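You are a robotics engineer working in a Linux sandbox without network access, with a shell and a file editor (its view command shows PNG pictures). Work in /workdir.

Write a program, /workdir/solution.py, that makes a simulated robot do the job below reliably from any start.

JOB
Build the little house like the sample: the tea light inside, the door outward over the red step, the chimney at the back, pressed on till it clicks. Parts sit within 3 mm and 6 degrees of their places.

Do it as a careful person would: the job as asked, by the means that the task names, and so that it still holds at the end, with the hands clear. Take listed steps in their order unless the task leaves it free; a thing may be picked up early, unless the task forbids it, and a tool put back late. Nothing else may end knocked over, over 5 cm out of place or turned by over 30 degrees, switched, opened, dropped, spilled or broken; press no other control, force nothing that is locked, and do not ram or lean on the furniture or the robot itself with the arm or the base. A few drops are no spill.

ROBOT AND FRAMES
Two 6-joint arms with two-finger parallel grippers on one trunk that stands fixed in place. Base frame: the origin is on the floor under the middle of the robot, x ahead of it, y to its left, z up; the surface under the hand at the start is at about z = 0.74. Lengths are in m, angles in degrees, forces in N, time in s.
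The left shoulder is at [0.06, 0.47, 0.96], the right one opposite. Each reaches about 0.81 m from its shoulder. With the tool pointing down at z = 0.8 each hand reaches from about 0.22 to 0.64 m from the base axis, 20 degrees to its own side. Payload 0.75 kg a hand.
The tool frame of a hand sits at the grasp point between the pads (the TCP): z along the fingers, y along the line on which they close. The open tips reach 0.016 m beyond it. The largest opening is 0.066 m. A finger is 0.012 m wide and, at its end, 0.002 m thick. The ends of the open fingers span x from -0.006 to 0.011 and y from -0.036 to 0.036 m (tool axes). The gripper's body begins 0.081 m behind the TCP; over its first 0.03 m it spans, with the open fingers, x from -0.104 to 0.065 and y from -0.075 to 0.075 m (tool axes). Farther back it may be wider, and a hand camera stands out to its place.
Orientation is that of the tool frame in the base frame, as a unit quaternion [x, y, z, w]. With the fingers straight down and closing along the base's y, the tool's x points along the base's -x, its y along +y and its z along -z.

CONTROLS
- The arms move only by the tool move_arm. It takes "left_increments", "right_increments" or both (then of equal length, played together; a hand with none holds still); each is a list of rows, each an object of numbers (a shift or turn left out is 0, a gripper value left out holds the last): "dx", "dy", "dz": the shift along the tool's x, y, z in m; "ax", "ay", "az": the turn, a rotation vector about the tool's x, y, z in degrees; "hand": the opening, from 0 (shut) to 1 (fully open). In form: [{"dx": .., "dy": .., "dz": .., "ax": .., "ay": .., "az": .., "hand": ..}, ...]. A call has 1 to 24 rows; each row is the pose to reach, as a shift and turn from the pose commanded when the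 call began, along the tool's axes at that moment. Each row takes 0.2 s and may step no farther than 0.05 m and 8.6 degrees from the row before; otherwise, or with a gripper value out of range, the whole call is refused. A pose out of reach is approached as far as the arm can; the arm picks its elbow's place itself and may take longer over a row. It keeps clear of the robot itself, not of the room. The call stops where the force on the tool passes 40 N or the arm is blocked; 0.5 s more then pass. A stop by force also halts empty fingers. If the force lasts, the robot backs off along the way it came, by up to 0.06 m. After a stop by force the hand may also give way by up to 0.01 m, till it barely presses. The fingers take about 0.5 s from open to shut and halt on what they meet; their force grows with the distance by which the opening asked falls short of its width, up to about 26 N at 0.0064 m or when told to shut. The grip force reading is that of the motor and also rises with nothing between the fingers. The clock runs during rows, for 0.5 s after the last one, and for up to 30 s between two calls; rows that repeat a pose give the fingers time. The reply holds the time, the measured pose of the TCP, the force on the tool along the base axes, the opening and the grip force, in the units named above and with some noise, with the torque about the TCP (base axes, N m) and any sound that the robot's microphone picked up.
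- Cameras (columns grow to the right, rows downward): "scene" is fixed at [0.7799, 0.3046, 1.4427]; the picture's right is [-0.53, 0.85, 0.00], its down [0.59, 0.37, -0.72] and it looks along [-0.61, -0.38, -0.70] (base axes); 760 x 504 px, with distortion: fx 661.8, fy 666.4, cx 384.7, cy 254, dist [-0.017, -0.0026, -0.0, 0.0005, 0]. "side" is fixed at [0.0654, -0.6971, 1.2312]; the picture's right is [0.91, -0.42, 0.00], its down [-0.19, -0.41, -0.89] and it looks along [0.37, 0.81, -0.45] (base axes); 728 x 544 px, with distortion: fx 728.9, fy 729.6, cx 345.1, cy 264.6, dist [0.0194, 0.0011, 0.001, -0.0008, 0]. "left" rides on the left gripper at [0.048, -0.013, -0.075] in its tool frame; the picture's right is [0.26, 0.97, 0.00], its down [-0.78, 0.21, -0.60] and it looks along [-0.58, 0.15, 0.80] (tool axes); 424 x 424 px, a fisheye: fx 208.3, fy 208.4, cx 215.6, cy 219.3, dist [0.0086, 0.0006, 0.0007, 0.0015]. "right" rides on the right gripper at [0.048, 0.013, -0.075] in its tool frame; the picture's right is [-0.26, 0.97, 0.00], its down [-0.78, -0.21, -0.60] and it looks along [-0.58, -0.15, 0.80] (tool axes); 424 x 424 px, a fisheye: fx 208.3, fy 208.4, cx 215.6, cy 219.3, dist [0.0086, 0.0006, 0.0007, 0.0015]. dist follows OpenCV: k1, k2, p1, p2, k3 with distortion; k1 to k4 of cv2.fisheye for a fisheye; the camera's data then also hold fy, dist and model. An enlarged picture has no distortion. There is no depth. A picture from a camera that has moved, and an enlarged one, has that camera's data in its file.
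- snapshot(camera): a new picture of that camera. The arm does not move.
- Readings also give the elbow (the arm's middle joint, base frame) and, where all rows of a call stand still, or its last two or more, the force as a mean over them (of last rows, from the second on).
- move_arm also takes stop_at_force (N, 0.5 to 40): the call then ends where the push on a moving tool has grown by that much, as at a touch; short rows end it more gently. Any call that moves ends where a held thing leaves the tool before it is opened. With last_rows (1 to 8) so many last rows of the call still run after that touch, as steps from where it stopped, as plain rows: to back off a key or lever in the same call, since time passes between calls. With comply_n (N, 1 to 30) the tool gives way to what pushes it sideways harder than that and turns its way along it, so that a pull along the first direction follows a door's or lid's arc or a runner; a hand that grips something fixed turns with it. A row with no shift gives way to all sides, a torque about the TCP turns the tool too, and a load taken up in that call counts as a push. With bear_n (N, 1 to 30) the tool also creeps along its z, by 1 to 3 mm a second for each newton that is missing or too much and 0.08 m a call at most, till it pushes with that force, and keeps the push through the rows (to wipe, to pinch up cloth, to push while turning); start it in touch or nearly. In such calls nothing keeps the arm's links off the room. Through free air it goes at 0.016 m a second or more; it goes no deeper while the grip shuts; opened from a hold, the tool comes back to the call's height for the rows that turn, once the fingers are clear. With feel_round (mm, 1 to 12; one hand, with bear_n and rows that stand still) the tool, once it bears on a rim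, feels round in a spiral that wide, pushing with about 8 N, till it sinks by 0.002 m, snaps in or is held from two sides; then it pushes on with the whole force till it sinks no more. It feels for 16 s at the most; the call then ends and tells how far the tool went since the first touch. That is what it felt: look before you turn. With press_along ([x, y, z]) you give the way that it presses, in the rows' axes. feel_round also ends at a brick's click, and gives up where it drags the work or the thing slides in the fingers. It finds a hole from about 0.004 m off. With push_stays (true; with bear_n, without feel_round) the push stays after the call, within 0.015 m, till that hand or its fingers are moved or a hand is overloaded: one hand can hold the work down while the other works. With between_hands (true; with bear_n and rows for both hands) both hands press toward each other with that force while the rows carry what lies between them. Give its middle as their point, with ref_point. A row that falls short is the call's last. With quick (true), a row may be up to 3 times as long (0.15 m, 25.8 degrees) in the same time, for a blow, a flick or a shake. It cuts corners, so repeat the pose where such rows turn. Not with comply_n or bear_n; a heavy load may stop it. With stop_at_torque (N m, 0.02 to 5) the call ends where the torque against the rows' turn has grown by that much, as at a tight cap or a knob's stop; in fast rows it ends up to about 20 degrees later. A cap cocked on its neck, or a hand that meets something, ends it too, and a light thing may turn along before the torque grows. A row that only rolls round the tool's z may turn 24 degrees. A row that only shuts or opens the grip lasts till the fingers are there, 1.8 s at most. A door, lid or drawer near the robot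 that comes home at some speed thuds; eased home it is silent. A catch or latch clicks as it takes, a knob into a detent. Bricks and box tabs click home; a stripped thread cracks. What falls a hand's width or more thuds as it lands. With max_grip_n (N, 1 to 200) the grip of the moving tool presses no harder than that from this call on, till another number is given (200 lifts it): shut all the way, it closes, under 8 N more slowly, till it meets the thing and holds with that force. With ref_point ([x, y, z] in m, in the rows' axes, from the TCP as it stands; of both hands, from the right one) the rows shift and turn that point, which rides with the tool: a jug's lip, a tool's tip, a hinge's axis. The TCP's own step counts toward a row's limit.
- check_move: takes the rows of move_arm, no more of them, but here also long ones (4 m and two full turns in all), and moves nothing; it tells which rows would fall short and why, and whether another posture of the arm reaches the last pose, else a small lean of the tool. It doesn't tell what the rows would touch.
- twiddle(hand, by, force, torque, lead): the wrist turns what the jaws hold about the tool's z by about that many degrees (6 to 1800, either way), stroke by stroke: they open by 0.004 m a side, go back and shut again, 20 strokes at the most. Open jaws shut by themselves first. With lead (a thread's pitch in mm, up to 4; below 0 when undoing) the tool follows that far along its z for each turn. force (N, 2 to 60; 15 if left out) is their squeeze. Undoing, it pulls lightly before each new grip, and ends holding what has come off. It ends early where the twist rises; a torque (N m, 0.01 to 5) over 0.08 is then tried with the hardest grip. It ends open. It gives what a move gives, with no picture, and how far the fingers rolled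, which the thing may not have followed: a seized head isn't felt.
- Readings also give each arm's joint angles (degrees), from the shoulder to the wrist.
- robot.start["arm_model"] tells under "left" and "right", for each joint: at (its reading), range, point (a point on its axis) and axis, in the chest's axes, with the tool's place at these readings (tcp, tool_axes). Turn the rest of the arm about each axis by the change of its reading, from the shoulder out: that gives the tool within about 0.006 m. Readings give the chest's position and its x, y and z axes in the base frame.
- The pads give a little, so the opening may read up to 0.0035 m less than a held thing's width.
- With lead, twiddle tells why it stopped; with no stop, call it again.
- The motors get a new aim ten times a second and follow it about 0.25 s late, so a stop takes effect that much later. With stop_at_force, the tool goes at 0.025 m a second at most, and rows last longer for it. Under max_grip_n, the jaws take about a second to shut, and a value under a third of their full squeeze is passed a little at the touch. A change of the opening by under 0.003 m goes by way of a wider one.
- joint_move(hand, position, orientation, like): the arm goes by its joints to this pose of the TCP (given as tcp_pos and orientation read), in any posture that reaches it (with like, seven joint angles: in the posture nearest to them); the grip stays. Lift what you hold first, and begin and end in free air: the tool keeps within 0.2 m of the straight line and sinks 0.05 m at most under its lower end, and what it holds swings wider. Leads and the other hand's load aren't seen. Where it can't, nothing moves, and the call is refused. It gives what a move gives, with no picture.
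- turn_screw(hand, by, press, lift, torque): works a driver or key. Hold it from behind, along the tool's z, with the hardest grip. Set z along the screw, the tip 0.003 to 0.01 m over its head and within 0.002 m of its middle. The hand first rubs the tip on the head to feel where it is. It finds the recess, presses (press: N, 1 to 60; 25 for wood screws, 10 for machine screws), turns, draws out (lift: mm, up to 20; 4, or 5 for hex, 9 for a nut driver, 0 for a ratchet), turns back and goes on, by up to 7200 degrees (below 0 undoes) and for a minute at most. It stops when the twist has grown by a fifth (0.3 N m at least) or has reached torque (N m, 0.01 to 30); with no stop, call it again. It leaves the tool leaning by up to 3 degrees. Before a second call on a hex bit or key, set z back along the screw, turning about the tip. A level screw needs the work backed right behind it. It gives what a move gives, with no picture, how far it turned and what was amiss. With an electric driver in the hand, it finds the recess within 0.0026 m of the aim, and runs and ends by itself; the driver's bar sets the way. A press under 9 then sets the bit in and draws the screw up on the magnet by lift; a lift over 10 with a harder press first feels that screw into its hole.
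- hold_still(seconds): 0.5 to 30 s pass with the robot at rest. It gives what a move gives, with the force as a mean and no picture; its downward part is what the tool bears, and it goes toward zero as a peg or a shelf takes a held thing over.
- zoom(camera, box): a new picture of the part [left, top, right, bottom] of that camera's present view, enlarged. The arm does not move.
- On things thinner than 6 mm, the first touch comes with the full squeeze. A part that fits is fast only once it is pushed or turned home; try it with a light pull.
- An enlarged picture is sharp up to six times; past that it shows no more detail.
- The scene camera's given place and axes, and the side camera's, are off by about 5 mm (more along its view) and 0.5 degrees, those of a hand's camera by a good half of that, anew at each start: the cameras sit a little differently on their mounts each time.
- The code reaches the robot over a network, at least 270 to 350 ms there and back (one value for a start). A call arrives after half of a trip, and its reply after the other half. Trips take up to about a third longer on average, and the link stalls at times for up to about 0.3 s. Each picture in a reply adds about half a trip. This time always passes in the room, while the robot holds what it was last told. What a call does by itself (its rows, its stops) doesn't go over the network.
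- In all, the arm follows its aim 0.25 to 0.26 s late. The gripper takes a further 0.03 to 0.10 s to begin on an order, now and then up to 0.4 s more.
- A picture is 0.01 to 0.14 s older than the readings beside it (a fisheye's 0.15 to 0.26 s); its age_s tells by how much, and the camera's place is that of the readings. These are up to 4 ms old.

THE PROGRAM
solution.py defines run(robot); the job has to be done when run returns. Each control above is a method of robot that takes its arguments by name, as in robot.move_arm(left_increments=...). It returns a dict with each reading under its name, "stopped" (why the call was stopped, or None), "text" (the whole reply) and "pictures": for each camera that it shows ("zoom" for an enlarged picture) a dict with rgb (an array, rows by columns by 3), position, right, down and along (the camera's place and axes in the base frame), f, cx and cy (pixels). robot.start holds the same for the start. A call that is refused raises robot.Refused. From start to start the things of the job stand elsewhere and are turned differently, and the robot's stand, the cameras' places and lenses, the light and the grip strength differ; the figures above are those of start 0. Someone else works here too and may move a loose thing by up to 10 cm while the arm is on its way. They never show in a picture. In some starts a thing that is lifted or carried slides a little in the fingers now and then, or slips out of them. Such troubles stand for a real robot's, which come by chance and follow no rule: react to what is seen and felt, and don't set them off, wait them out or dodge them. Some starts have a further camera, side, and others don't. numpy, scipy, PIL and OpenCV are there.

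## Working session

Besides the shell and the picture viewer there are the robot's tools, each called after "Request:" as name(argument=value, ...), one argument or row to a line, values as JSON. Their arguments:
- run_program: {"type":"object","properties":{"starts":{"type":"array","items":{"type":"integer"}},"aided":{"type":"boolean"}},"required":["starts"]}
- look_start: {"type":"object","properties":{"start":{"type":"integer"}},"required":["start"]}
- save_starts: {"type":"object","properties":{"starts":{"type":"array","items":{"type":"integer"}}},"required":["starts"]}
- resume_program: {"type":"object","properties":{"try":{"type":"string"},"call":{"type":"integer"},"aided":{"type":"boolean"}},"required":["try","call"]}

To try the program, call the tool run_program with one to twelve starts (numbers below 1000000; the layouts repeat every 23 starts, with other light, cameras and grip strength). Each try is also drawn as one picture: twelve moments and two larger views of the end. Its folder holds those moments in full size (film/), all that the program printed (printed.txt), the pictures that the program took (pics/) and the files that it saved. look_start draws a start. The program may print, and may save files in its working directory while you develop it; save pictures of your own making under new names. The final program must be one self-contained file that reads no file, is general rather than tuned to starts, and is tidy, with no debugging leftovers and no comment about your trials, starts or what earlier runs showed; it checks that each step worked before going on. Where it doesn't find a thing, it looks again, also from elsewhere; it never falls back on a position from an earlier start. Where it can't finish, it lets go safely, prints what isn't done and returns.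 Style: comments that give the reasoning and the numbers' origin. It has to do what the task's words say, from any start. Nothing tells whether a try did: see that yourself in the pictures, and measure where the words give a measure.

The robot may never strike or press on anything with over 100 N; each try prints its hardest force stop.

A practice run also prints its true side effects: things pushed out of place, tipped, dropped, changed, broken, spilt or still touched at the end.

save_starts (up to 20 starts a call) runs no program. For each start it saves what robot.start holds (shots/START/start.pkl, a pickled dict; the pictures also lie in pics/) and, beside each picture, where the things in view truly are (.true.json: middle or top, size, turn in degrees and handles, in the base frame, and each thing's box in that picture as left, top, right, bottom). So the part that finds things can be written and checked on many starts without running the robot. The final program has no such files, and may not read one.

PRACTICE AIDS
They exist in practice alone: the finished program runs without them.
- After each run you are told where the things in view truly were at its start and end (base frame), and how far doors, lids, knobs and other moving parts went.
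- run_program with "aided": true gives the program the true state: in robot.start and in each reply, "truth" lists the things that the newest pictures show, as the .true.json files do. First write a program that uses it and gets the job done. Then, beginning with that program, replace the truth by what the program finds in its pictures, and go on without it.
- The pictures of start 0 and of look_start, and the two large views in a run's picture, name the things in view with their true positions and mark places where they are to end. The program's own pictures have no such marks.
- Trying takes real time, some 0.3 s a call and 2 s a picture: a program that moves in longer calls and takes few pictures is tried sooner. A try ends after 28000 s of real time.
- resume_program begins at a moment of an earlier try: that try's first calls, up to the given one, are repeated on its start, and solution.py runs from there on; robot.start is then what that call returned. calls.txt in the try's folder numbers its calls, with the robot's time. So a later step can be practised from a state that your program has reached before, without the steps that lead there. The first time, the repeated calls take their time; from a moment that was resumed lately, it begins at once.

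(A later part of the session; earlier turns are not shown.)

View /workdir/dev/m.png

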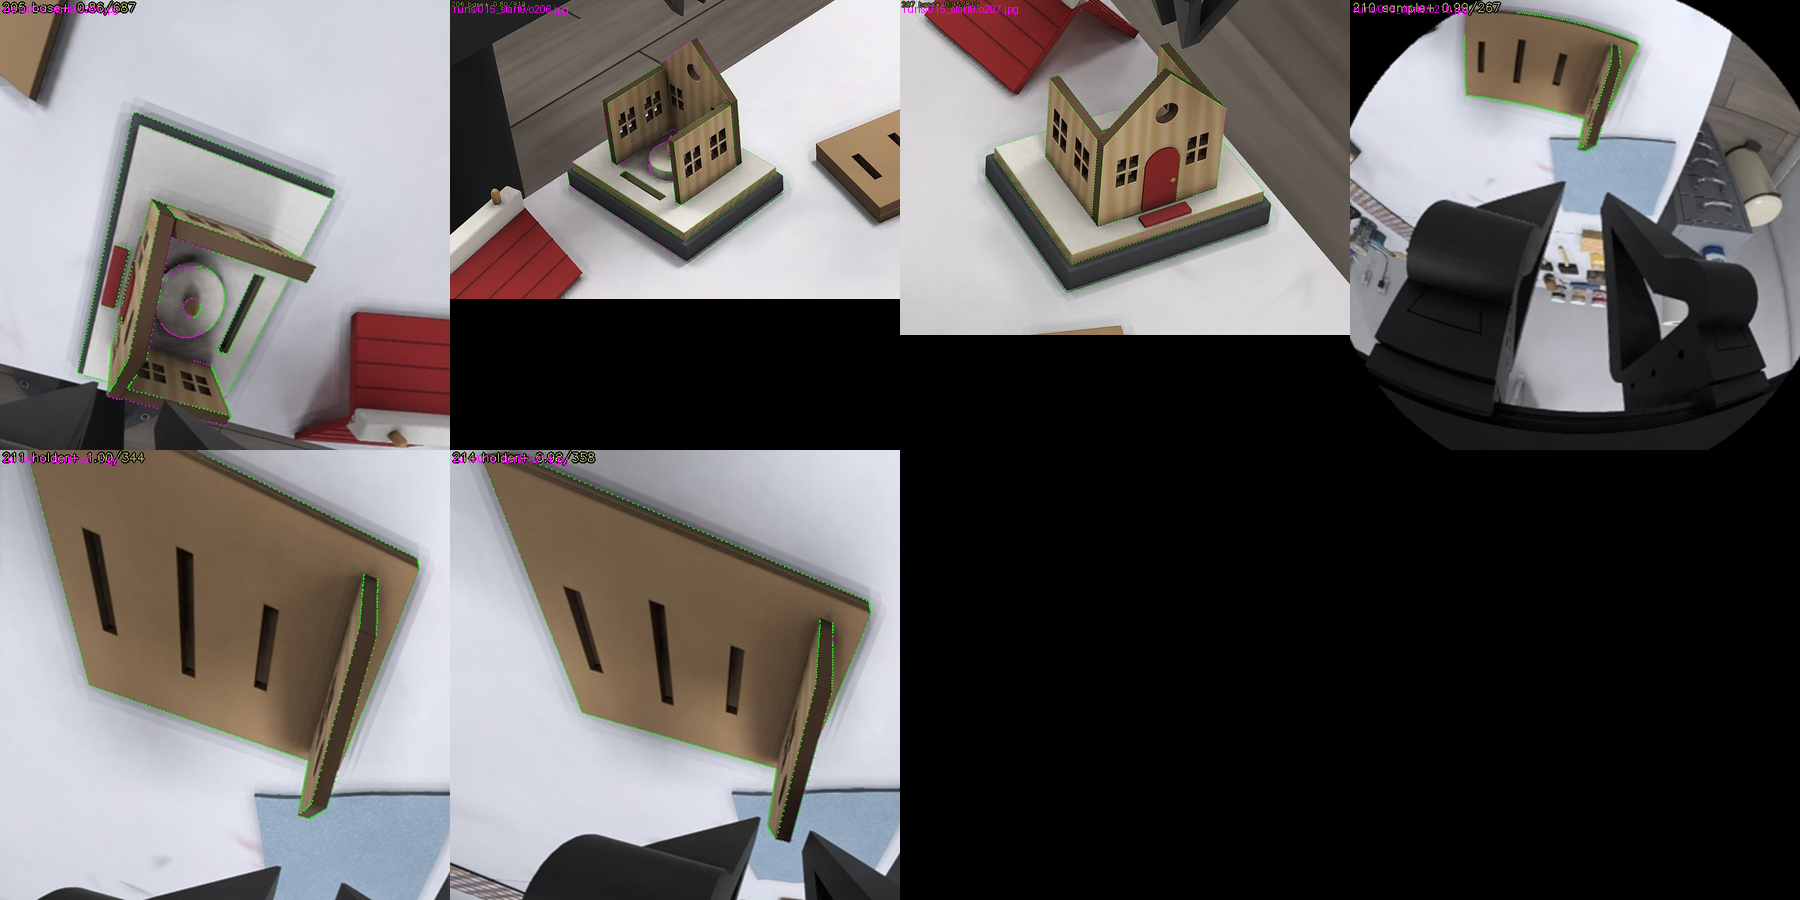

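```bash
cd /workdir && ls && wc -l src/*.py dev/*.py && cat src/10_geometry.py src/20_shapes.py
```

```text
build.py
dev
mk.sh
old
pics
runs
shots
solution.py
src
start0
    95 src/10_geometry.py
   142 src/20_shapes.py
    77 src/25_world.py
   317 src/30_vision.py
   215 src/40_arm.py
   119 src/45_sight.py
   211 src/50_plan.py
   288 src/60_job.py
    19 dev/a1.py
    13 dev/a2.py
    15 dev/a3.py
    30 dev/a4.py
    17 dev/a5.py
    31 dev/a6.py
    19 dev/a7.py
    18 dev/b1.py
    11 dev/b2.py
    23 dev/b3.py
    26 dev/b4.py
    27 dev/c1.py
     8 dev/c2.py
    11 dev/c3.py
    14 dev/c4.py
    16 dev/c5.py
     6 dev/c6.py
    34 dev/dims.py
    13 dev/draw.py
    16 dev/dv.py
    26 dev/lay.py
    29 dev/lib0.py
    66 dev/lib1.py
    10 dev/mkreplay.py
    14 dev/mont.py
    13 dev/rec.py
    25 dev/rect.py
    50 dev/study.py
    12 dev/summ.py
    17 dev/summ2.py
    55 dev/trace.py
    38 dev/x1.py
    15 dev/x2.py
    21 dev/x3.py
    15 dev/x4.py
  2237 total
import copy
from collections import namedtuple

import cv2
import numpy as np
from scipy.ndimage import binary_dilation, distance_transform_edt
from scipy.spatial import ConvexHull
from scipy.spatial.transform import Rotation

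# ----------------------------------------------------------------------------------------------
# Geometry. Lengths are in mm and angles in degrees; a pose is a 4 x 4 matrix.
# ----------------------------------------------------------------------------------------------

TABLE_Z = 740.0
UP = np.array([0.0, 0.0, 1.0])
inv, norm = np.linalg.inv, np.linalg.norm


def shift(x=0.0, y=0.0, z=0.0):
    pose = np.eye(4)
    pose[:3, 3] = x, y, z
    return pose


def turn(axis, angle):
    i, j = {"x": (1, 2), "y": (2, 0), "z": (0, 1)}[axis]
    pose = np.eye(4)
    pose[i, i] = pose[j, j] = np.cos(np.radians(angle))
    pose[j, i] = np.sin(np.radians(angle))
    pose[i, j] = -pose[j, i]
    return pose


def from_six(six):
    """The pose with this shift and rotation vector."""
    pose = shift(*six[:3])
    pose[:3, :3] = cv2.Rodrigues(np.radians(np.asarray(six[3:], float)))[0]
    return pose


def to_six(pose):
    return np.r_[pose[:3, 3], Rotation.from_matrix(pose[:3, :3]).as_rotvec(degrees=True)]


def carry(pose):
    """The matrix that rewrites a small motion in this pose's frame for the outer frame."""
    matrix = np.zeros((6, 6))
    matrix[:3, :3] = matrix[3:, 3:] = pose[:3, :3]
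    x, y, z = np.radians(pose[:3, 3])
    matrix[:3, 3:] = np.array([[0, -z, y], [z, 0, -x], [-y, x, 0]]) @ pose[:3, :3]
    return matrix


def apply(pose, points):
    return np.asarray(points, float) @ pose[:3, :3].T + pose[:3, 3]


def unit(vectors):
    return vectors / np.maximum(norm(vectors, axis=-1, keepdims=True), 1e-12)


def wrap(angle):
    return (angle + 180.0) % 360.0 - 180.0


def bearing(vector):
    return np.degrees(np.arctan2(vector[1], vector[0]))


def yaw_of(pose):
    return bearing(pose[:, 0])


def tilt_of(pose):
    return np.degrees(np.arccos(np.clip(pose[2, 2], -1, 1)))


def on_table(x, y, yaw=0.0):
    """A pose on the table, or an array of them."""
    x, y, angle = np.broadcast_arrays(x, y, np.radians(yaw))
    pose = np.tile(shift(z=TABLE_Z), (*x.shape, 1, 1))
    pose[..., 0, 0] = pose[..., 1, 1] = np.cos(angle)
    pose[..., 1, 0], pose[..., 0, 1], pose[..., 0, 3], pose[..., 1, 3] = np.sin(angle), -np.sin(angle), x, y
    return pose


def between(start, end, share):
    return start @ from_six(to_six(inv(start) @ end) * share)


def grid(*ranges):
    """All combinations of the values in these ranges, one a row."""
    return np.stack(np.meshgrid(*ranges, indexing="ij"), -1).reshape(-1, len(ranges)).astype(float)


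# ----------------------------------------------------------------------------------------------
# Shapes of the things, as convex solids with a material on each face. The sizes were measured in
# enlarged pictures. Every part of the house has its front towards its own -y.
# ----------------------------------------------------------------------------------------------

TABLE, WHITE, DARK, RED, WOOD, BURNT, AMBER, HOLE, UNKNOWN = range(9)


class Solid:
    """The convex hull of some corners. Faces square to `cap_axis` may have another material."""

    def __init__(self, corners, material, cap_axis=None, cap_material=None):
        self.corners = np.asarray(corners, float)
        hull = ConvexHull(self.corners)
        _, first, face = np.unique(hull.equations.round(4) + 0.0, axis=0, return_index=True,
                                   return_inverse=True)
        self.planes = hull.equations[first]
        self.materials = np.full(len(first), material)
        if cap_axis is not None:
            self.materials[np.abs(self.planes[:, cap_axis]) > 0.999] = cap_material
        self.edges = [self.corners[np.intersect1d(hull.simplices[i], hull.simplices[j])]
                      for i, others in enumerate(hull.neighbors) for j in others
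                      if i < j and face[i] != face[j]]
        self.centre = self.corners.mean(0)
        self.radius = norm(self.corners - self.centre, axis=1).max()

    def moved(self, pose):
        solid = copy.copy(self)
        solid.corners, solid.edges = apply(pose, self.corners), apply(pose, self.edges)
        solid.centre, solid.planes = apply(pose, self.centre), self.planes @ inv(pose)
        return solid


def prism(outline, axis, low, high, material, cap_material=None):
    corners = [np.insert(np.asarray(p, float), axis, h) for p in outline for h in (low, high)]
    return Solid(corners, material, None if cap_material is None else axis, cap_material)


def oblong(a, b, width, height):
    return [(a + i * width / 2, b + j * height / 2) for i in (-1, 1) for j in (-1, 1)]


def circle(a, b, radius, sides=24):
    angles = np.arange(sides) * 2 * np.pi / sides
    return [(a + radius * np.cos(t), b + radius * np.sin(t)) for t in angles]


def lathe(profile, material, y=0.0, sides=24):
    """A round solid about an upright axis, from (height, radius) pairs."""
    return Solid([(*p, z) for z, r in profile for p in circle(0, y, r, sides)], material)


class Shape:
    """A rigid thing, with points along all its edges. `mark` is a material that it is told by."""

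    def __init__(self, solids, spacing=2.0, mark=None):
        self.solids, self.mark = solids, mark
        self.corners = np.vstack([s.corners for s in solids])
        self.middle = (self.corners.min(0) + self.corners.max(0)) / 2
        self.radius = norm(self.corners - self.middle, axis=1).max()
        points, tangents = [], []
        for a, b in (edge for solid in solids for edge in solid.edges):
            count = max(1, int(norm(b - a) / spacing))
            points += [a + (b - a) * (i + 0.5) / count for i in range(count)]
            tangents += [unit(b - a)] * count
        self.points, self.tangents = np.array(points), np.array(tangents)
        self.feelers = np.vstack([self.points[::3], self.corners[::len(self.corners) // 100 + 1]])

    def distances(self, points):
        """How far each point is from the shape at least; below zero inside it."""
        return np.min([(points @ s.planes[:, :3].T + s.planes[:, 3]).max(-1) for s in self.solids], axis=0)


def joined(*pieces, mark=None):
    """One shape from several (shape, pose) pairs."""
    return Shape([solid.moved(pose) for shape, pose in pieces for solid in shape.solids], 3.0, mark)


PLATE_TOP = 26.0    # top of the base's white plate over the table
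TAB = 8.0           # depth of the tabs, the slots and the tea light's recess
HOLDER_TOP = 16.0
RIDGE_TOP = 64.0    # over the roof's eaves
PEG = 11.0          # the height of the chimney's peg


def wall_shape(outline, tab_width, windows, door=()):
    """Plywood, 6 mm thick, with pale faces and burnt edges. The origin is over the bevelled tab."""
    tab = [(*p, z) for z, bevel in ((0, 0), (1.2 - TAB, 0), (-TAB, 2))
           for p in oblong(0, 0, tab_width - bevel, 6 - bevel)]
    return Shape([prism(outline, 1, -3, 3, BURNT, WOOD), Solid(tab, WOOD), *door,
                  *[prism(window, 1, -3.02, 3.02, UNKNOWN) for window in windows]], mark=RED if door else None)


GABLE_OUTLINE = [(-38, 0), (38, 0), (38, 60), (0, 98), (-38, 60)]
SIDE_WALL = wall_shape(oblong(0, 29.5, 57, 59), 32, [oblong(x, 30.5, 17, 23) for x in (-13.5, 13.5)])
WINDOW_GABLE = wall_shape(GABLE_OUTLINE, 44, [circle(0, 70, 7, 8), oblong(0, 33, 22, 24)])
DOOR_GABLE = wall_shape(GABLE_OUTLINE, 44, [circle(0, 70, 7, 8), oblong(-22, 36, 13, 20), oblong(22, 36, 13, 20)],
                        [prism(circle(0, 33, 11, 16) + [(-11, 1), (11, 1)], 1, -3.6, -2.9, RED)])
BASE = Shape([prism(oblong(0, 0, 129.6, 103.6), 2, 0.4, PLATE_TOP - TAB - 0.4, DARK),
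              prism(oblong(0, 0, 122, 96), 2, PLATE_TOP - TAB, PLATE_TOP, WOOD, WHITE),
              prism(oblong(0, -43, 30, 8), 2, PLATE_TOP, PLATE_TOP + 3, RED),
              *[prism(cut, 2, PLATE_TOP, PLATE_TOP + 0.02, HOLE)
                for cut in (circle(0, 0, 19.2, 48), oblong(0, 32, 44.7, 6.6), oblong(0, -32, 44.7, 6.6),
                            oblong(35, 0, 6.6, 32.7), oblong(-35, 0, 6.6, 32.7))]], mark=RED)
HOLDER = Shape([prism(oblong(0, 0, 150, 90), 2, 0, HOLDER_TOP, WOOD)])
ROOF = Shape([*[prism([(0, 45.8), (0, 54.8), (s * 50, 4.6), (s * 45.8, 0)], 1, -45.7, 45.7, RED) for s in (-1, 1)],
              prism(oblong(0, RIDGE_TOP - 7.8, 13, 15.6), 1, -45.72, 45.72, WHITE),
              lathe([(RIDGE_TOP, 2.9), (RIDGE_TOP + 9.3, 2.9), (RIDGE_TOP + 11.3, 1.7)], WOOD, 28, 16)], mark=WOOD)
CHIMNEY = Shape([lathe([(0, 8), (19, 8)], DARK), lathe([(19, 9.5), (24, 9.5)], DARK)], 1.0)
TEA_LIGHT = Shape([lathe([(0, 17.8), (2, 18.4)], UNKNOWN),      # its foot is lost in its own shadow
                   lathe([(2, 18.4), (16.2, 18.3)], WHITE, sides=48),
                   lathe([(16.2, 2.65), (22.6, 4.65), (30.3, 2.55), (35.7, 0.3)], AMBER, sides=16)], 1.0, AMBER)

# Where the parts stand in the holder, and where they belong: on the base, the chimney on the roof.
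SIDE_SLOTS = [shift(x, 0, HOLDER_TOP) @ turn("z", 90) for x in (57, -19)]
GABLE_SLOTS = [shift(x, 0, HOLDER_TOP) @ turn("z", 90) for x in (19, -57)]
LIGHT_SEAT = shift(z=PLATE_TOP - TAB)
SIDE_SEATS = [shift(x, 0, PLATE_TOP) @ turn("z", 90) for x in (35, -35)]
DOOR_SEAT, WINDOW_SEAT = shift(0, -32, PLATE_TOP), shift(0, 32, PLATE_TOP)
ROOF_SEAT = shift(z=78)
CHIMNEY_SEAT = shift(0, 28, RIDGE_TOP)

FULL_HOLDER = joined((HOLDER, np.eye(4)), *[(SIDE_WALL, slot) for slot in SIDE_SLOTS],
                     *[(WINDOW_GABLE, slot) for slot in GABLE_SLOTS], mark=BURNT)
HOUSE = joined((BASE, np.eye(4)), *[(SIDE_WALL, seat) for seat in SIDE_SEATS], (DOOR_GABLE, DOOR_SEAT),
               (WINDOW_GABLE, WINDOW_SEAT), (ROOF, ROOF_SEAT), (CHIMNEY, ROOF_SEAT @ CHIMNEY_SEAT), mark=WOOD)

# The robot's own parts, in the tool's frame. Only the fingers' ends are exact; the rest are
# envelopes that hide things in pictures and must keep clear of them.
TIP = np.array([3.5, 0.0, 15.8])
FINGERS = [Shape([Solid([(x, s * y, TIP[2]) for x in (-1.4, 8.5) for y in (-0.1, 1.5)]
                        + [(x, s * y, TIP[2] - 50) for x in (-18.7, 18.8) for y in (4.5, 22.3)], DARK),
                  Solid([(x, s * y, TIP[2] - 48) for x in (-19, 20) for y in (4, 22.5)]
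                        + [(x, s * y, TIP[2] - back) for x in (-26, 31) for y in (4.5, 27.5) for back in (60, 90)],
                        UNKNOWN)]) for s in (-1, 1)]
PALM = Shape([prism(oblong(0, 0, 44, 152), 2, -112, -70, UNKNOWN),      # the fingers' rail
              prism(oblong(45, 0, 42, 56), 2, -96, -62, UNKNOWN),       # the camera
              prism(oblong(-62, 0, 88, 50), 2, -150, -84, UNKNOWN),     # the mount on the other side
              prism(oblong(0, 0, 70, 70), 2, -235, -112, UNKNOWN)], 6.0)
LIMB = Shape([prism(oblong(0, 0, 60, 70), 2, -30, 330, UNKNOWN)], 20.0)
```

```bash
cd /workdir && cat src/25_world.py src/30_vision.py
```

```text
# ----------------------------------------------------------------------------------------------
# What is known about the room. Arms, cameras and things form a tree of poses, and one Kalman
# filter holds the doubt about all of them. So a picture of the base also corrects the arm that
# took it, and a picture of the fingers corrects the camera's mount.
# ----------------------------------------------------------------------------------------------

EXACT = np.zeros(6)
Placed = namedtuple("Placed", "shape pose")     # a shape at a pose that is only thought of


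class World:
    def __init__(self):
        self.nodes, self.doubt = [], np.zeros((0, 0))

    def state(self):
        return [node.local for node in self.nodes], self.doubt.copy()

    def restore(self, state):
        for node, local in zip(self.nodes, state[0]):
            node.local = local
        self.doubt = state[1].copy()

    def bodies(self):
        return [node for node in self.nodes if isinstance(node, Body) and node.known]


class Node:
    """A pose relative to a parent (or the room). Its error is a small motion in its own frame."""

    def __init__(self, world, parent=None, local=np.eye(4), spread=EXACT):
        self.world, self.parent, self.local = world, parent, local
        self.block = slice(len(world.doubt), len(world.doubt) + 6)
        world.nodes.append(self)
        world.doubt = np.pad(world.doubt, (0, 6))
        self.loosen(spread)

    @property
    def pose(self):
        return self.parent.pose @ self.local if self.parent else self.local

    def own_rates(self):
        return np.eye(6)

    def nudge(self, error):
        self.local = self.local @ from_six(error)

    def rates(self, frame):
        """How this node moves, in the given frame, with each of the world's errors."""
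        rates = self.parent.rates(frame) if self.parent else np.zeros((6, len(self.world.doubt)))
        rates[:, self.block] = carry(inv(frame) @ self.pose) @ self.own_rates()
        return rates

    def loosen(self, spread, pivot=None, keep=1.0):
        """Adds doubt: shifts and turns in the pivot's frame. `keep` scales the doubt that was there."""
        root = np.diag(spread) if pivot is None else carry(inv(self.pose) @ pivot) * spread
        doubt = self.world.doubt
        doubt[self.block] *= keep
        doubt[:, self.block] *= keep
        doubt[self.block, self.block] += root @ root.T

    def put(self, pose, spread, parent=None, pivot=None):
        self.parent, self.local = parent, inv(parent.pose) @ pose if parent else pose
        self.loosen(spread, pivot, keep=0.0)


class Body(Node):
    """A node with a shape. It counts in pictures and as an obstacle once its place is known."""

    def __init__(self, world, name, shape, parent=None):
        super().__init__(world, parent)
        self.name, self.shape, self.known = name, shape, parent is not None

    @property
    def middle(self):
        return apply(self.pose, self.shape.middle)


# ----------------------------------------------------------------------------------------------
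# Vision: the shapes' edges are fitted to the edges in a picture.
# ----------------------------------------------------------------------------------------------

# Each material's mean and spread in (log brightness, log red/green, log green/blue), relative to
# the white table in the same picture, which takes out the exposure and the colour cast.
COLOURS = np.array([[(-0.10, 0.00, 0.00), (0.28, 0.05, 0.06)],     # TABLE
                    [(-0.02, 0.02, 0.07), (0.28, 0.05, 0.07)],     # WHITE
                    [(-1.50, 0.00, 0.00), (0.38, 0.12, 0.14)],     # DARK
                    [(-0.95, 1.05, -0.05), (0.50, 0.30, 0.20)],    # RED
                    [(-0.75, 0.25, 0.40), (0.55, 0.10, 0.14)],     # WOOD
                    [(-1.10, 0.31, 0.24), (0.45, 0.11, 0.10)],     # BURNT
                    [(-0.40, 0.30, 0.70), (0.40, 0.12, 0.22)],     # AMBER
                    [(-1.50, 0.10, 0.15), (0.50, 0.18, 0.28)]], np.float32)  # HOLE


class View:
    """A picture with its lens and the pose of its camera."""

    def __init__(self, picture, camera=None):
        self.rgb = np.asarray(picture["rgb"], np.float32)
        self.size = np.array(self.rgb.shape[1::-1])
        self.focal = np.array([picture["f"], picture.get("fy", picture["f"])])
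        self.centre = np.array([picture["cx"], picture["cy"]])
        self.lens, self.dist = picture.get("model"), picture.get("dist")
        self.stated_pose = shift(*np.asarray(picture["position"]) * 1000)
        axes = np.transpose([picture[k] for k in ("right", "down", "along")])
        self.stated_pose[:3, :3] = Rotation.from_matrix(axes).as_matrix()
        self.camera, self.pose = camera, camera.pose if camera else self.stated_pose
        coarse = cv2.blur(self.rgb, (3, 3))[::4, ::4].reshape(-1, 3)
        pale = coarse.min(1)
        self.white = np.maximum(np.median(coarse[pale >= 0.8 * np.percentile(pale, 97)], axis=0), 20)
        self.maps = {}

    def pixels(self, points):
        """Where points in the camera's frame lie in the picture."""
        x, z = points[..., :2], points[..., 2:]
        if self.lens == "fisheye":
            off = np.maximum(norm(x, axis=-1, keepdims=True), 1e-9)
            angle = np.arctan2(off, z)
            x = x / off * angle * np.polyval([*self.dist[3::-1], 1], angle ** 2)
        else:
            x = x / np.maximum(z, 1e-3)
            if self.dist is not None:
                k1, k2, p1, p2, k3 = self.dist
                r2 = np.minimum((x ** 2).sum(-1, keepdims=True), 1.5)
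                skew = np.array([p2, p1])
                x = x * (np.polyval([k3, k2, k1, 1], r2) + 2 * (x @ skew)[..., None]) + r2 * skew
        return x * self.focal + self.centre

    def project(self, points):
        return self.pixels(apply(inv(self.pose), points))

    def rays(self, pixels):
        """Directions in the room of these pixels (the lens is undone by iteration)."""
        x = (pixels - self.centre) / self.focal
        for _ in range(5):
            off = np.maximum(norm(x, axis=-1, keepdims=True), 1e-9)
            if self.lens == "fisheye":
                ray = np.concatenate([x / off * np.sin(off), np.cos(off)], -1)
            else:
                ray = np.concatenate([x, np.ones_like(off)], -1)
            x = x + (pixels - self.pixels(ray)) / self.focal
        return unit(ray) @ self.pose[:3, :3].T

    def shows(self, pixels, margin=4):
        inside = ((pixels > margin) & (pixels < self.size - 1 - margin)).all(-1)
        if self.lens == "fisheye":      # black beyond the image circle
            inside &= norm(pixels - self.centre, axis=-1) < 0.52 * self.size[0] - margin
        return inside

    def likeness(self, rgb, material):
        """0 to 1: how well these colours suit the material(s)."""
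        logs = np.log(np.maximum(rgb, 0) / self.white + 0.06) - np.log(1.06)
        features = np.stack([logs.mean(-1), logs[..., 0] - logs[..., 1], logs[..., 1] - logs[..., 2]], -1)
        misfit = (((features - COLOURS[material, 0]) / COLOURS[material, 1]) ** 2).sum(-1)
        return 1 / (1 + (misfit / 7) ** 3)

    def material_maps(self, blur):
        """Each material's likeness over the picture at half size, blurred by so many pixels."""
        if not self.maps:
            small = cv2.resize(self.rgb, None, fx=0.5, fy=0.5, interpolation=cv2.INTER_AREA)
            self.maps[0] = self.likeness(small, np.arange(UNKNOWN)[:, None, None]).astype(np.float32)
        if blur not in self.maps:
            self.maps[blur] = np.array([cv2.GaussianBlur(m, None, blur) for m in self.maps[0]])
        return self.maps[blur]


def sample(image, pixels):
    maps = np.clip(pixels, -1e4, 1e4).astype(np.float32)
    return cv2.remap(image, maps[..., 0], maps[..., 1], cv2.INTER_LINEAR, borderMode=cv2.BORDER_REPLICATE)


def cast(origin, rays, bodies):
    """For each ray the distance, the material, the body's index and the normal of the first hit."""
    depth, normal = np.full(len(rays), np.inf), np.zeros((len(rays), 3))
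    material, owner = np.full(len(rays), TABLE), np.full(len(rays), -1)
    for index, body in enumerate(bodies):
        pose = body.pose
        start, along = apply(inv(pose), origin), rays @ pose[:3, :3]
        for solid in body.shape.solids:
            to_centre = solid.centre - start
            near = np.flatnonzero(to_centre @ to_centre - (along @ to_centre) ** 2 < solid.radius ** 2)
            if not len(near):
                continue
            rate = along[near] @ solid.planes[:, :3].T + 1e-12
            reach = -(solid.planes[:, :3] @ start + solid.planes[:, 3]) / rate
            entries = np.where(rate < 0, reach, -np.inf)
            face, enter = entries.argmax(1), entries.max(1)
            hit = (enter > 0) & (enter < np.where(rate > 0, reach, np.inf).min(1)) & (enter < depth[near])
            near, face = near[hit], face[hit]
            depth[near], material[near], owner[near] = enter[hit], solid.materials[face], index
            normal[near] = solid.planes[face, :3] @ pose[:3, :3].T
    return depth, material, owner, normal


class Outline:
    """The points on the bodies' edges that should show in a view, with the material on each side."""

    def __init__(self, view, bodies, others=()):
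        eye, everything = view.pose[:3, 3], [*bodies, *others]
        owner = np.concatenate([np.full(len(b.shape.points), i) for i, b in enumerate(bodies)])
        local = np.vstack([b.shape.points for b in bodies])
        points = np.vstack([apply(b.pose, b.shape.points) for b in bodies])
        tangents = np.vstack([b.shape.tangents @ b.pose[:3, :3].T for b in bodies])
        distance = norm(points - eye, axis=1)
        across = np.cross(unit(points - eye), tangents)
        keep = np.flatnonzero(view.shows(view.project(points)) & (norm(across, axis=1) > 0.03))
        owner, local, points, tangents = owner[keep], local[keep], points[keep], tangents[keep]
        distance, across = distance[keep], unit(across[keep])

        # Rays just beside an edge tell whether it is hidden and what lies on either side. Those
        # 2 pixels away must find the same, or the two sides would blur into a third material.
        hits = [cast(eye, unit(points + side * 0.01 * across - eye), everything) for side in (-1, 1)]
        (depth_a, a, owner_a, normal_a), (depth_b, b, owner_b, normal_b) = hits
        good = (np.abs(np.minimum(depth_a, depth_b) - distance) < 0.6) & (np.maximum(a, b) < UNKNOWN)
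        apart = (owner_a != owner_b) | ((normal_a * normal_b).sum(1) < 0.3)
        good &= (a != b) | ((a == WHITE) & apart)
        step = (2 * distance / view.focal[0])[:, None] * across
        for side, material in ((-1, a), (1, b)):
            rays = unit(points[good] + side * step[good] - eye)
            good[good] = cast(eye, rays, everything)[1] == material[good]

        # Edges that point at the camera crowd into few pixels: keep one point for each.
        pixels = view.project(points)
        keep = np.flatnonzero(good)
        keep = keep[np.unique((pixels[keep] / 2).round(), axis=0, return_index=True)[1]]
        self.owner, self.local, self.pixels = owner[keep], local[keep], pixels[keep]
        self.materials = np.c_[a[keep], b[keep]]
        self.along = unit(view.project(points[keep] + 0.05 * tangents[keep]) - self.pixels)
        self.normal = self.along[:, ::-1] * (1, -1)
        outward = view.project(points[keep] + 0.05 * across[keep]) - self.pixels
        self.normal *= np.sign((self.normal * outward).sum(1, keepdims=True))

    def edges(self, view, reach):
        """The steps in colour across each point: (offsets in pixels, how well each one suits)."""
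        offsets = np.arange(-reach - 3, reach + 3.1, 0.5)
        line = self.pixels[:, None] + offsets[:, None] * self.normal[:, None]
        colours = sum(sample(view.rgb, line + k * self.along[:, None]) for k in (-1, 0, 1)) / 3
        colours = cv2.GaussianBlur(colours, (7, 1), 1.2)
        slope = norm((colours[:, 7:-3] - colours[:, 3:-7]) / view.white, axis=-1)
        before, here, after = slope[:, :-2], slope[:, 1:-1], slope[:, 2:]
        a, b = self.materials[:, :1], self.materials[:, 1:]
        suits = view.likeness(colours[:, 1:-11], a) * view.likeness(colours[:, 11:-1], b)
        contrast = 0.05 + 0.35 * np.abs(np.exp(COLOURS[a, 0, 0]) - np.exp(COLOURS[b, 0, 0]))
        suits = suits * here ** 2 / (here ** 2 + contrast ** 2) * ((here > before) & (here >= after))
        exact = offsets[6:-6] + 0.25 * (before - after) / np.minimum(before + after - 2 * here, -1e-6)
        best = np.argsort(-suits, axis=1)[:, :4]
        return np.take_along_axis(exact, best, 1), np.take_along_axis(suits, best, 1)


class Play:
    """The ways in which some bodies may be off relative to a view's camera, each of unit spread."""

    def __init__(self, view, bodies):
        self.view, self.bodies, self.world = view, bodies, bodies[0].world
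        self.others = [body for body in self.world.bodies() if body not in bodies]
        relative = np.vstack([body.rates(body.pose) - view.camera.rates(body.pose) for body in bodies])
        sizes, ways = np.linalg.eigh(relative @ self.world.doubt @ relative.T)
        ways, sizes = ways[:, sizes > 1e-6], np.sqrt(sizes[sizes > 1e-6])
        self.motions = (ways * sizes).reshape(len(bodies), 6, -1)
        self.errors = self.world.doubt @ relative.T @ (ways / sizes)
        self.used = np.zeros(len(sizes))

    def pixel_rates(self, outline):
        """The outline's pixels now, and how they move with each way: (N, 2) and (N, 2, ways)."""
        points, rates = np.zeros_like(outline.local), np.zeros((len(outline.local), 3, len(self.used)))
        for i, (body, motion) in enumerate(zip(self.bodies, self.motions)):
            mine, pose = outline.owner == i, body.pose
            turned = np.cross(np.radians(motion[3:].T), outline.local[mine, None]).transpose(0, 2, 1)
            points[mine], rates[mine] = apply(pose, outline.local[mine]), pose[:3, :3] @ (motion[:3] + turned)
        pixels = self.view.project(points)
        lens = np.stack([(self.view.project(points + 0.05 * e) - pixels) / 0.05 for e in np.eye(3)], -1)
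        return pixels, lens @ rates

    def use(self, step):
        self.used = self.used + step
        errors = self.errors @ step
        for node in self.world.nodes:
            if errors[node.block].any():
                node.nudge(errors[node.block])
        self.view.pose = self.view.camera.pose

    def narrow(self, information):
        self.world.doubt -= self.errors @ (np.eye(len(self.used)) - inv(information)) @ self.errors.T


def rough_fit(play):
    """Brings the bodies within a few pixels by trying many poses, narrowing round the best ones."""
    random = np.random.default_rng(0)
    for narrowing in range(2):
        outline = Outline(play.view, play.bodies, play.others)
        chosen = random.permutation(np.flatnonzero(outline.materials.max(1, initial=0) > WHITE))[:160]
        if len(chosen) < 8:
            return
        pixels, rates = (x[chosen] for x in play.pixel_rates(outline))
        (a, b), normal = outline.materials[chosen].T, outline.normal[chosen]
        rates = rates.reshape(-1, len(play.used))
        _, sizes, ways = np.linalg.svd(rates, full_matrices=False)
        ways = ways[sizes > 2.5 * np.sqrt(len(chosen))]     # the rest is within the fine fit's reach
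        if not len(ways):
            return
        rates, used = rates @ ways.T, ways @ play.used
        mean, root = np.zeros(len(ways)), np.eye(len(ways)) * 1.2 * 0.4 ** narrowing
        for count in (3000, 1000, 600, 600, 600, 600):
            blur = int(np.clip(np.sqrt(((rates @ root) ** 2).sum() / len(chosen)) / 7, 1, 4)) * 0.6
            soft = play.view.material_maps(blur)
            tries = mean + random.normal(size=(count, len(mean))) @ root.T
            tries[0] = mean
            places = (pixels + (tries @ rates.T).reshape(count, -1, 2)) / 2
            sides = []
            for side, this, that in ((-1, a, b), (1, b, a)):
                at = places + side * (blur + 0.5) * normal + 0.25
                x, y = (np.clip(at[..., k], 0, soft.shape[2 - k] - 1).astype(int) for k in (0, 1))
                sides.append(np.maximum(soft[this, y, x] - 0.5 * soft[that, y, x], 0))
            score = np.sqrt(sides[0] * sides[1]).mean(1) - 0.002 * ((tries + used) ** 2).sum(1)
            best = tries[np.argsort(-score)[:25]]
            weights = np.geomspace(1, 0.1, len(best))
            mean = np.average(best, axis=0, weights=weights)
            root = np.linalg.cholesky(np.cov(best.T, aweights=weights) + 0.03 * root @ root.T)
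        play.use(mean @ ways)


class Fit:
    """Corrects the world until the bodies' edges lie on the picture's.

    `found` tells for each point of the outline, from 0 to 1, whether the picture bears it out.
    """

    def __init__(self, view, bodies, reaches=(10, 5, 3)):
        self.play = play = Play(view, bodies)
        rough_fit(play)
        for reach in reaches:
            self.outline = outline = Outline(view, bodies, play.others)
            self.found = np.zeros(len(outline.owner))
            if len(outline.owner) < 6:
                return
            offsets, suits = outline.edges(view, reach)
            rows = np.arange(len(offsets))
            for width in np.geomspace(reach / 2, max(reach / 6, 0.6), 5):
                pixels, rates = play.pixel_rates(outline)
                rates = np.einsum("ni,nik->nk", outline.normal, rates)
                gaps = offsets - ((pixels - outline.pixels) * outline.normal).sum(1, keepdims=True)
                weights = suits / (1 + (gaps / width) ** 2 / 2) ** 2
                pick = weights.argmax(1)
                gap, suit = gaps[rows, pick], suits[rows, pick]
                # Neighbouring points err alike, so each counts as if it were twice as far off.
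                weight = weights[rows, pick] / (2 * width) ** 2
                information = rates.T @ (rates * weight[:, None]) + np.eye(len(play.used))
                play.use(np.linalg.solve(information, rates.T @ (weight * gap) - play.used))
        play.narrow(information)
        self.found = np.minimum(suit / 0.3, 1) * (np.abs(gap) < 1.5)

    def share(self, body=None, material=None):
        """The share of the expected edge points that were found; very few of them count for less."""
        mine = np.ones(len(self.found), bool)
        if body is not None:
            mine &= self.outline.owner == self.play.bodies.index(body)
        if material is not None:
            mine &= (self.outline.materials == material).any(1)
        return self.found[mine].sum() / max(mine.sum(), 12 if material else 25)


def guesses(view, shape, rests, centre, reach, known):
    """Slides a shape over the table round a centre, in each of its ways to rest there.

    Returns (score, pose) for the best place of each: how well the picture has the right material
    at points spread over the shape and just round it. What known bodies cover doesn't count.
    """
    random = np.random.default_rng(0)
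    free = np.ones(view.material_maps(1.2).shape[1:], np.float32)
    for body in known:
        for solid in body.shape.solids:
            corners = apply(inv(view.pose) @ body.pose, solid.corners)
            if corners[:, 2].min() > 10:
                cv2.fillConvexPoly(free, cv2.convexHull((view.pixels(corners) / 2).astype(np.int32)), 0.0)
    maps = np.pad(view.material_maps(1.2) * free, ((0, 0), (1, 1), (1, 1)))
    steps = np.arange(-reach, reach + 1, np.clip(shape.radius / 9, 3, 9))
    shifts, eye, results = grid(steps, steps, [0]), view.pose[:3, 3], []
    for rest in rests:
        pose = on_table(*centre) @ rest
        aims = random.choice(shape.points, (2, 800))
        aims = shape.middle + (aims[0] + (aims[1] - aims[0]) * random.random((800, 1)) - shape.middle) * 1.4
        rays = unit(apply(pose, aims) - eye)
        depth, material, _, _ = cast(eye, rays, [Placed(shape, pose)])
        points = eye + rays * np.where(material == TABLE, norm(apply(pose, aims) - eye, axis=1), depth)[:, None]
        scores, weights = [], []
        for kind in np.unique(material[material < UNKNOWN]):
            pixels = view.project(points[material == kind][:16] + shifts[:, None]) / 2 + 1.25
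            x, y = (np.clip(pixels[..., k], 0, maps.shape[2 - k] - 1).astype(int) for k in (0, 1))
            scores.append(np.log(maps[kind, y, x].mean(1) + 0.05))
            weights.append(np.sqrt(min((material == kind).sum(), 60)))
        score = np.exp(np.average(scores, axis=0, weights=weights))
        results.append((score.max(), shift(*shifts[score.argmax()]) @ pose))
    return results
```

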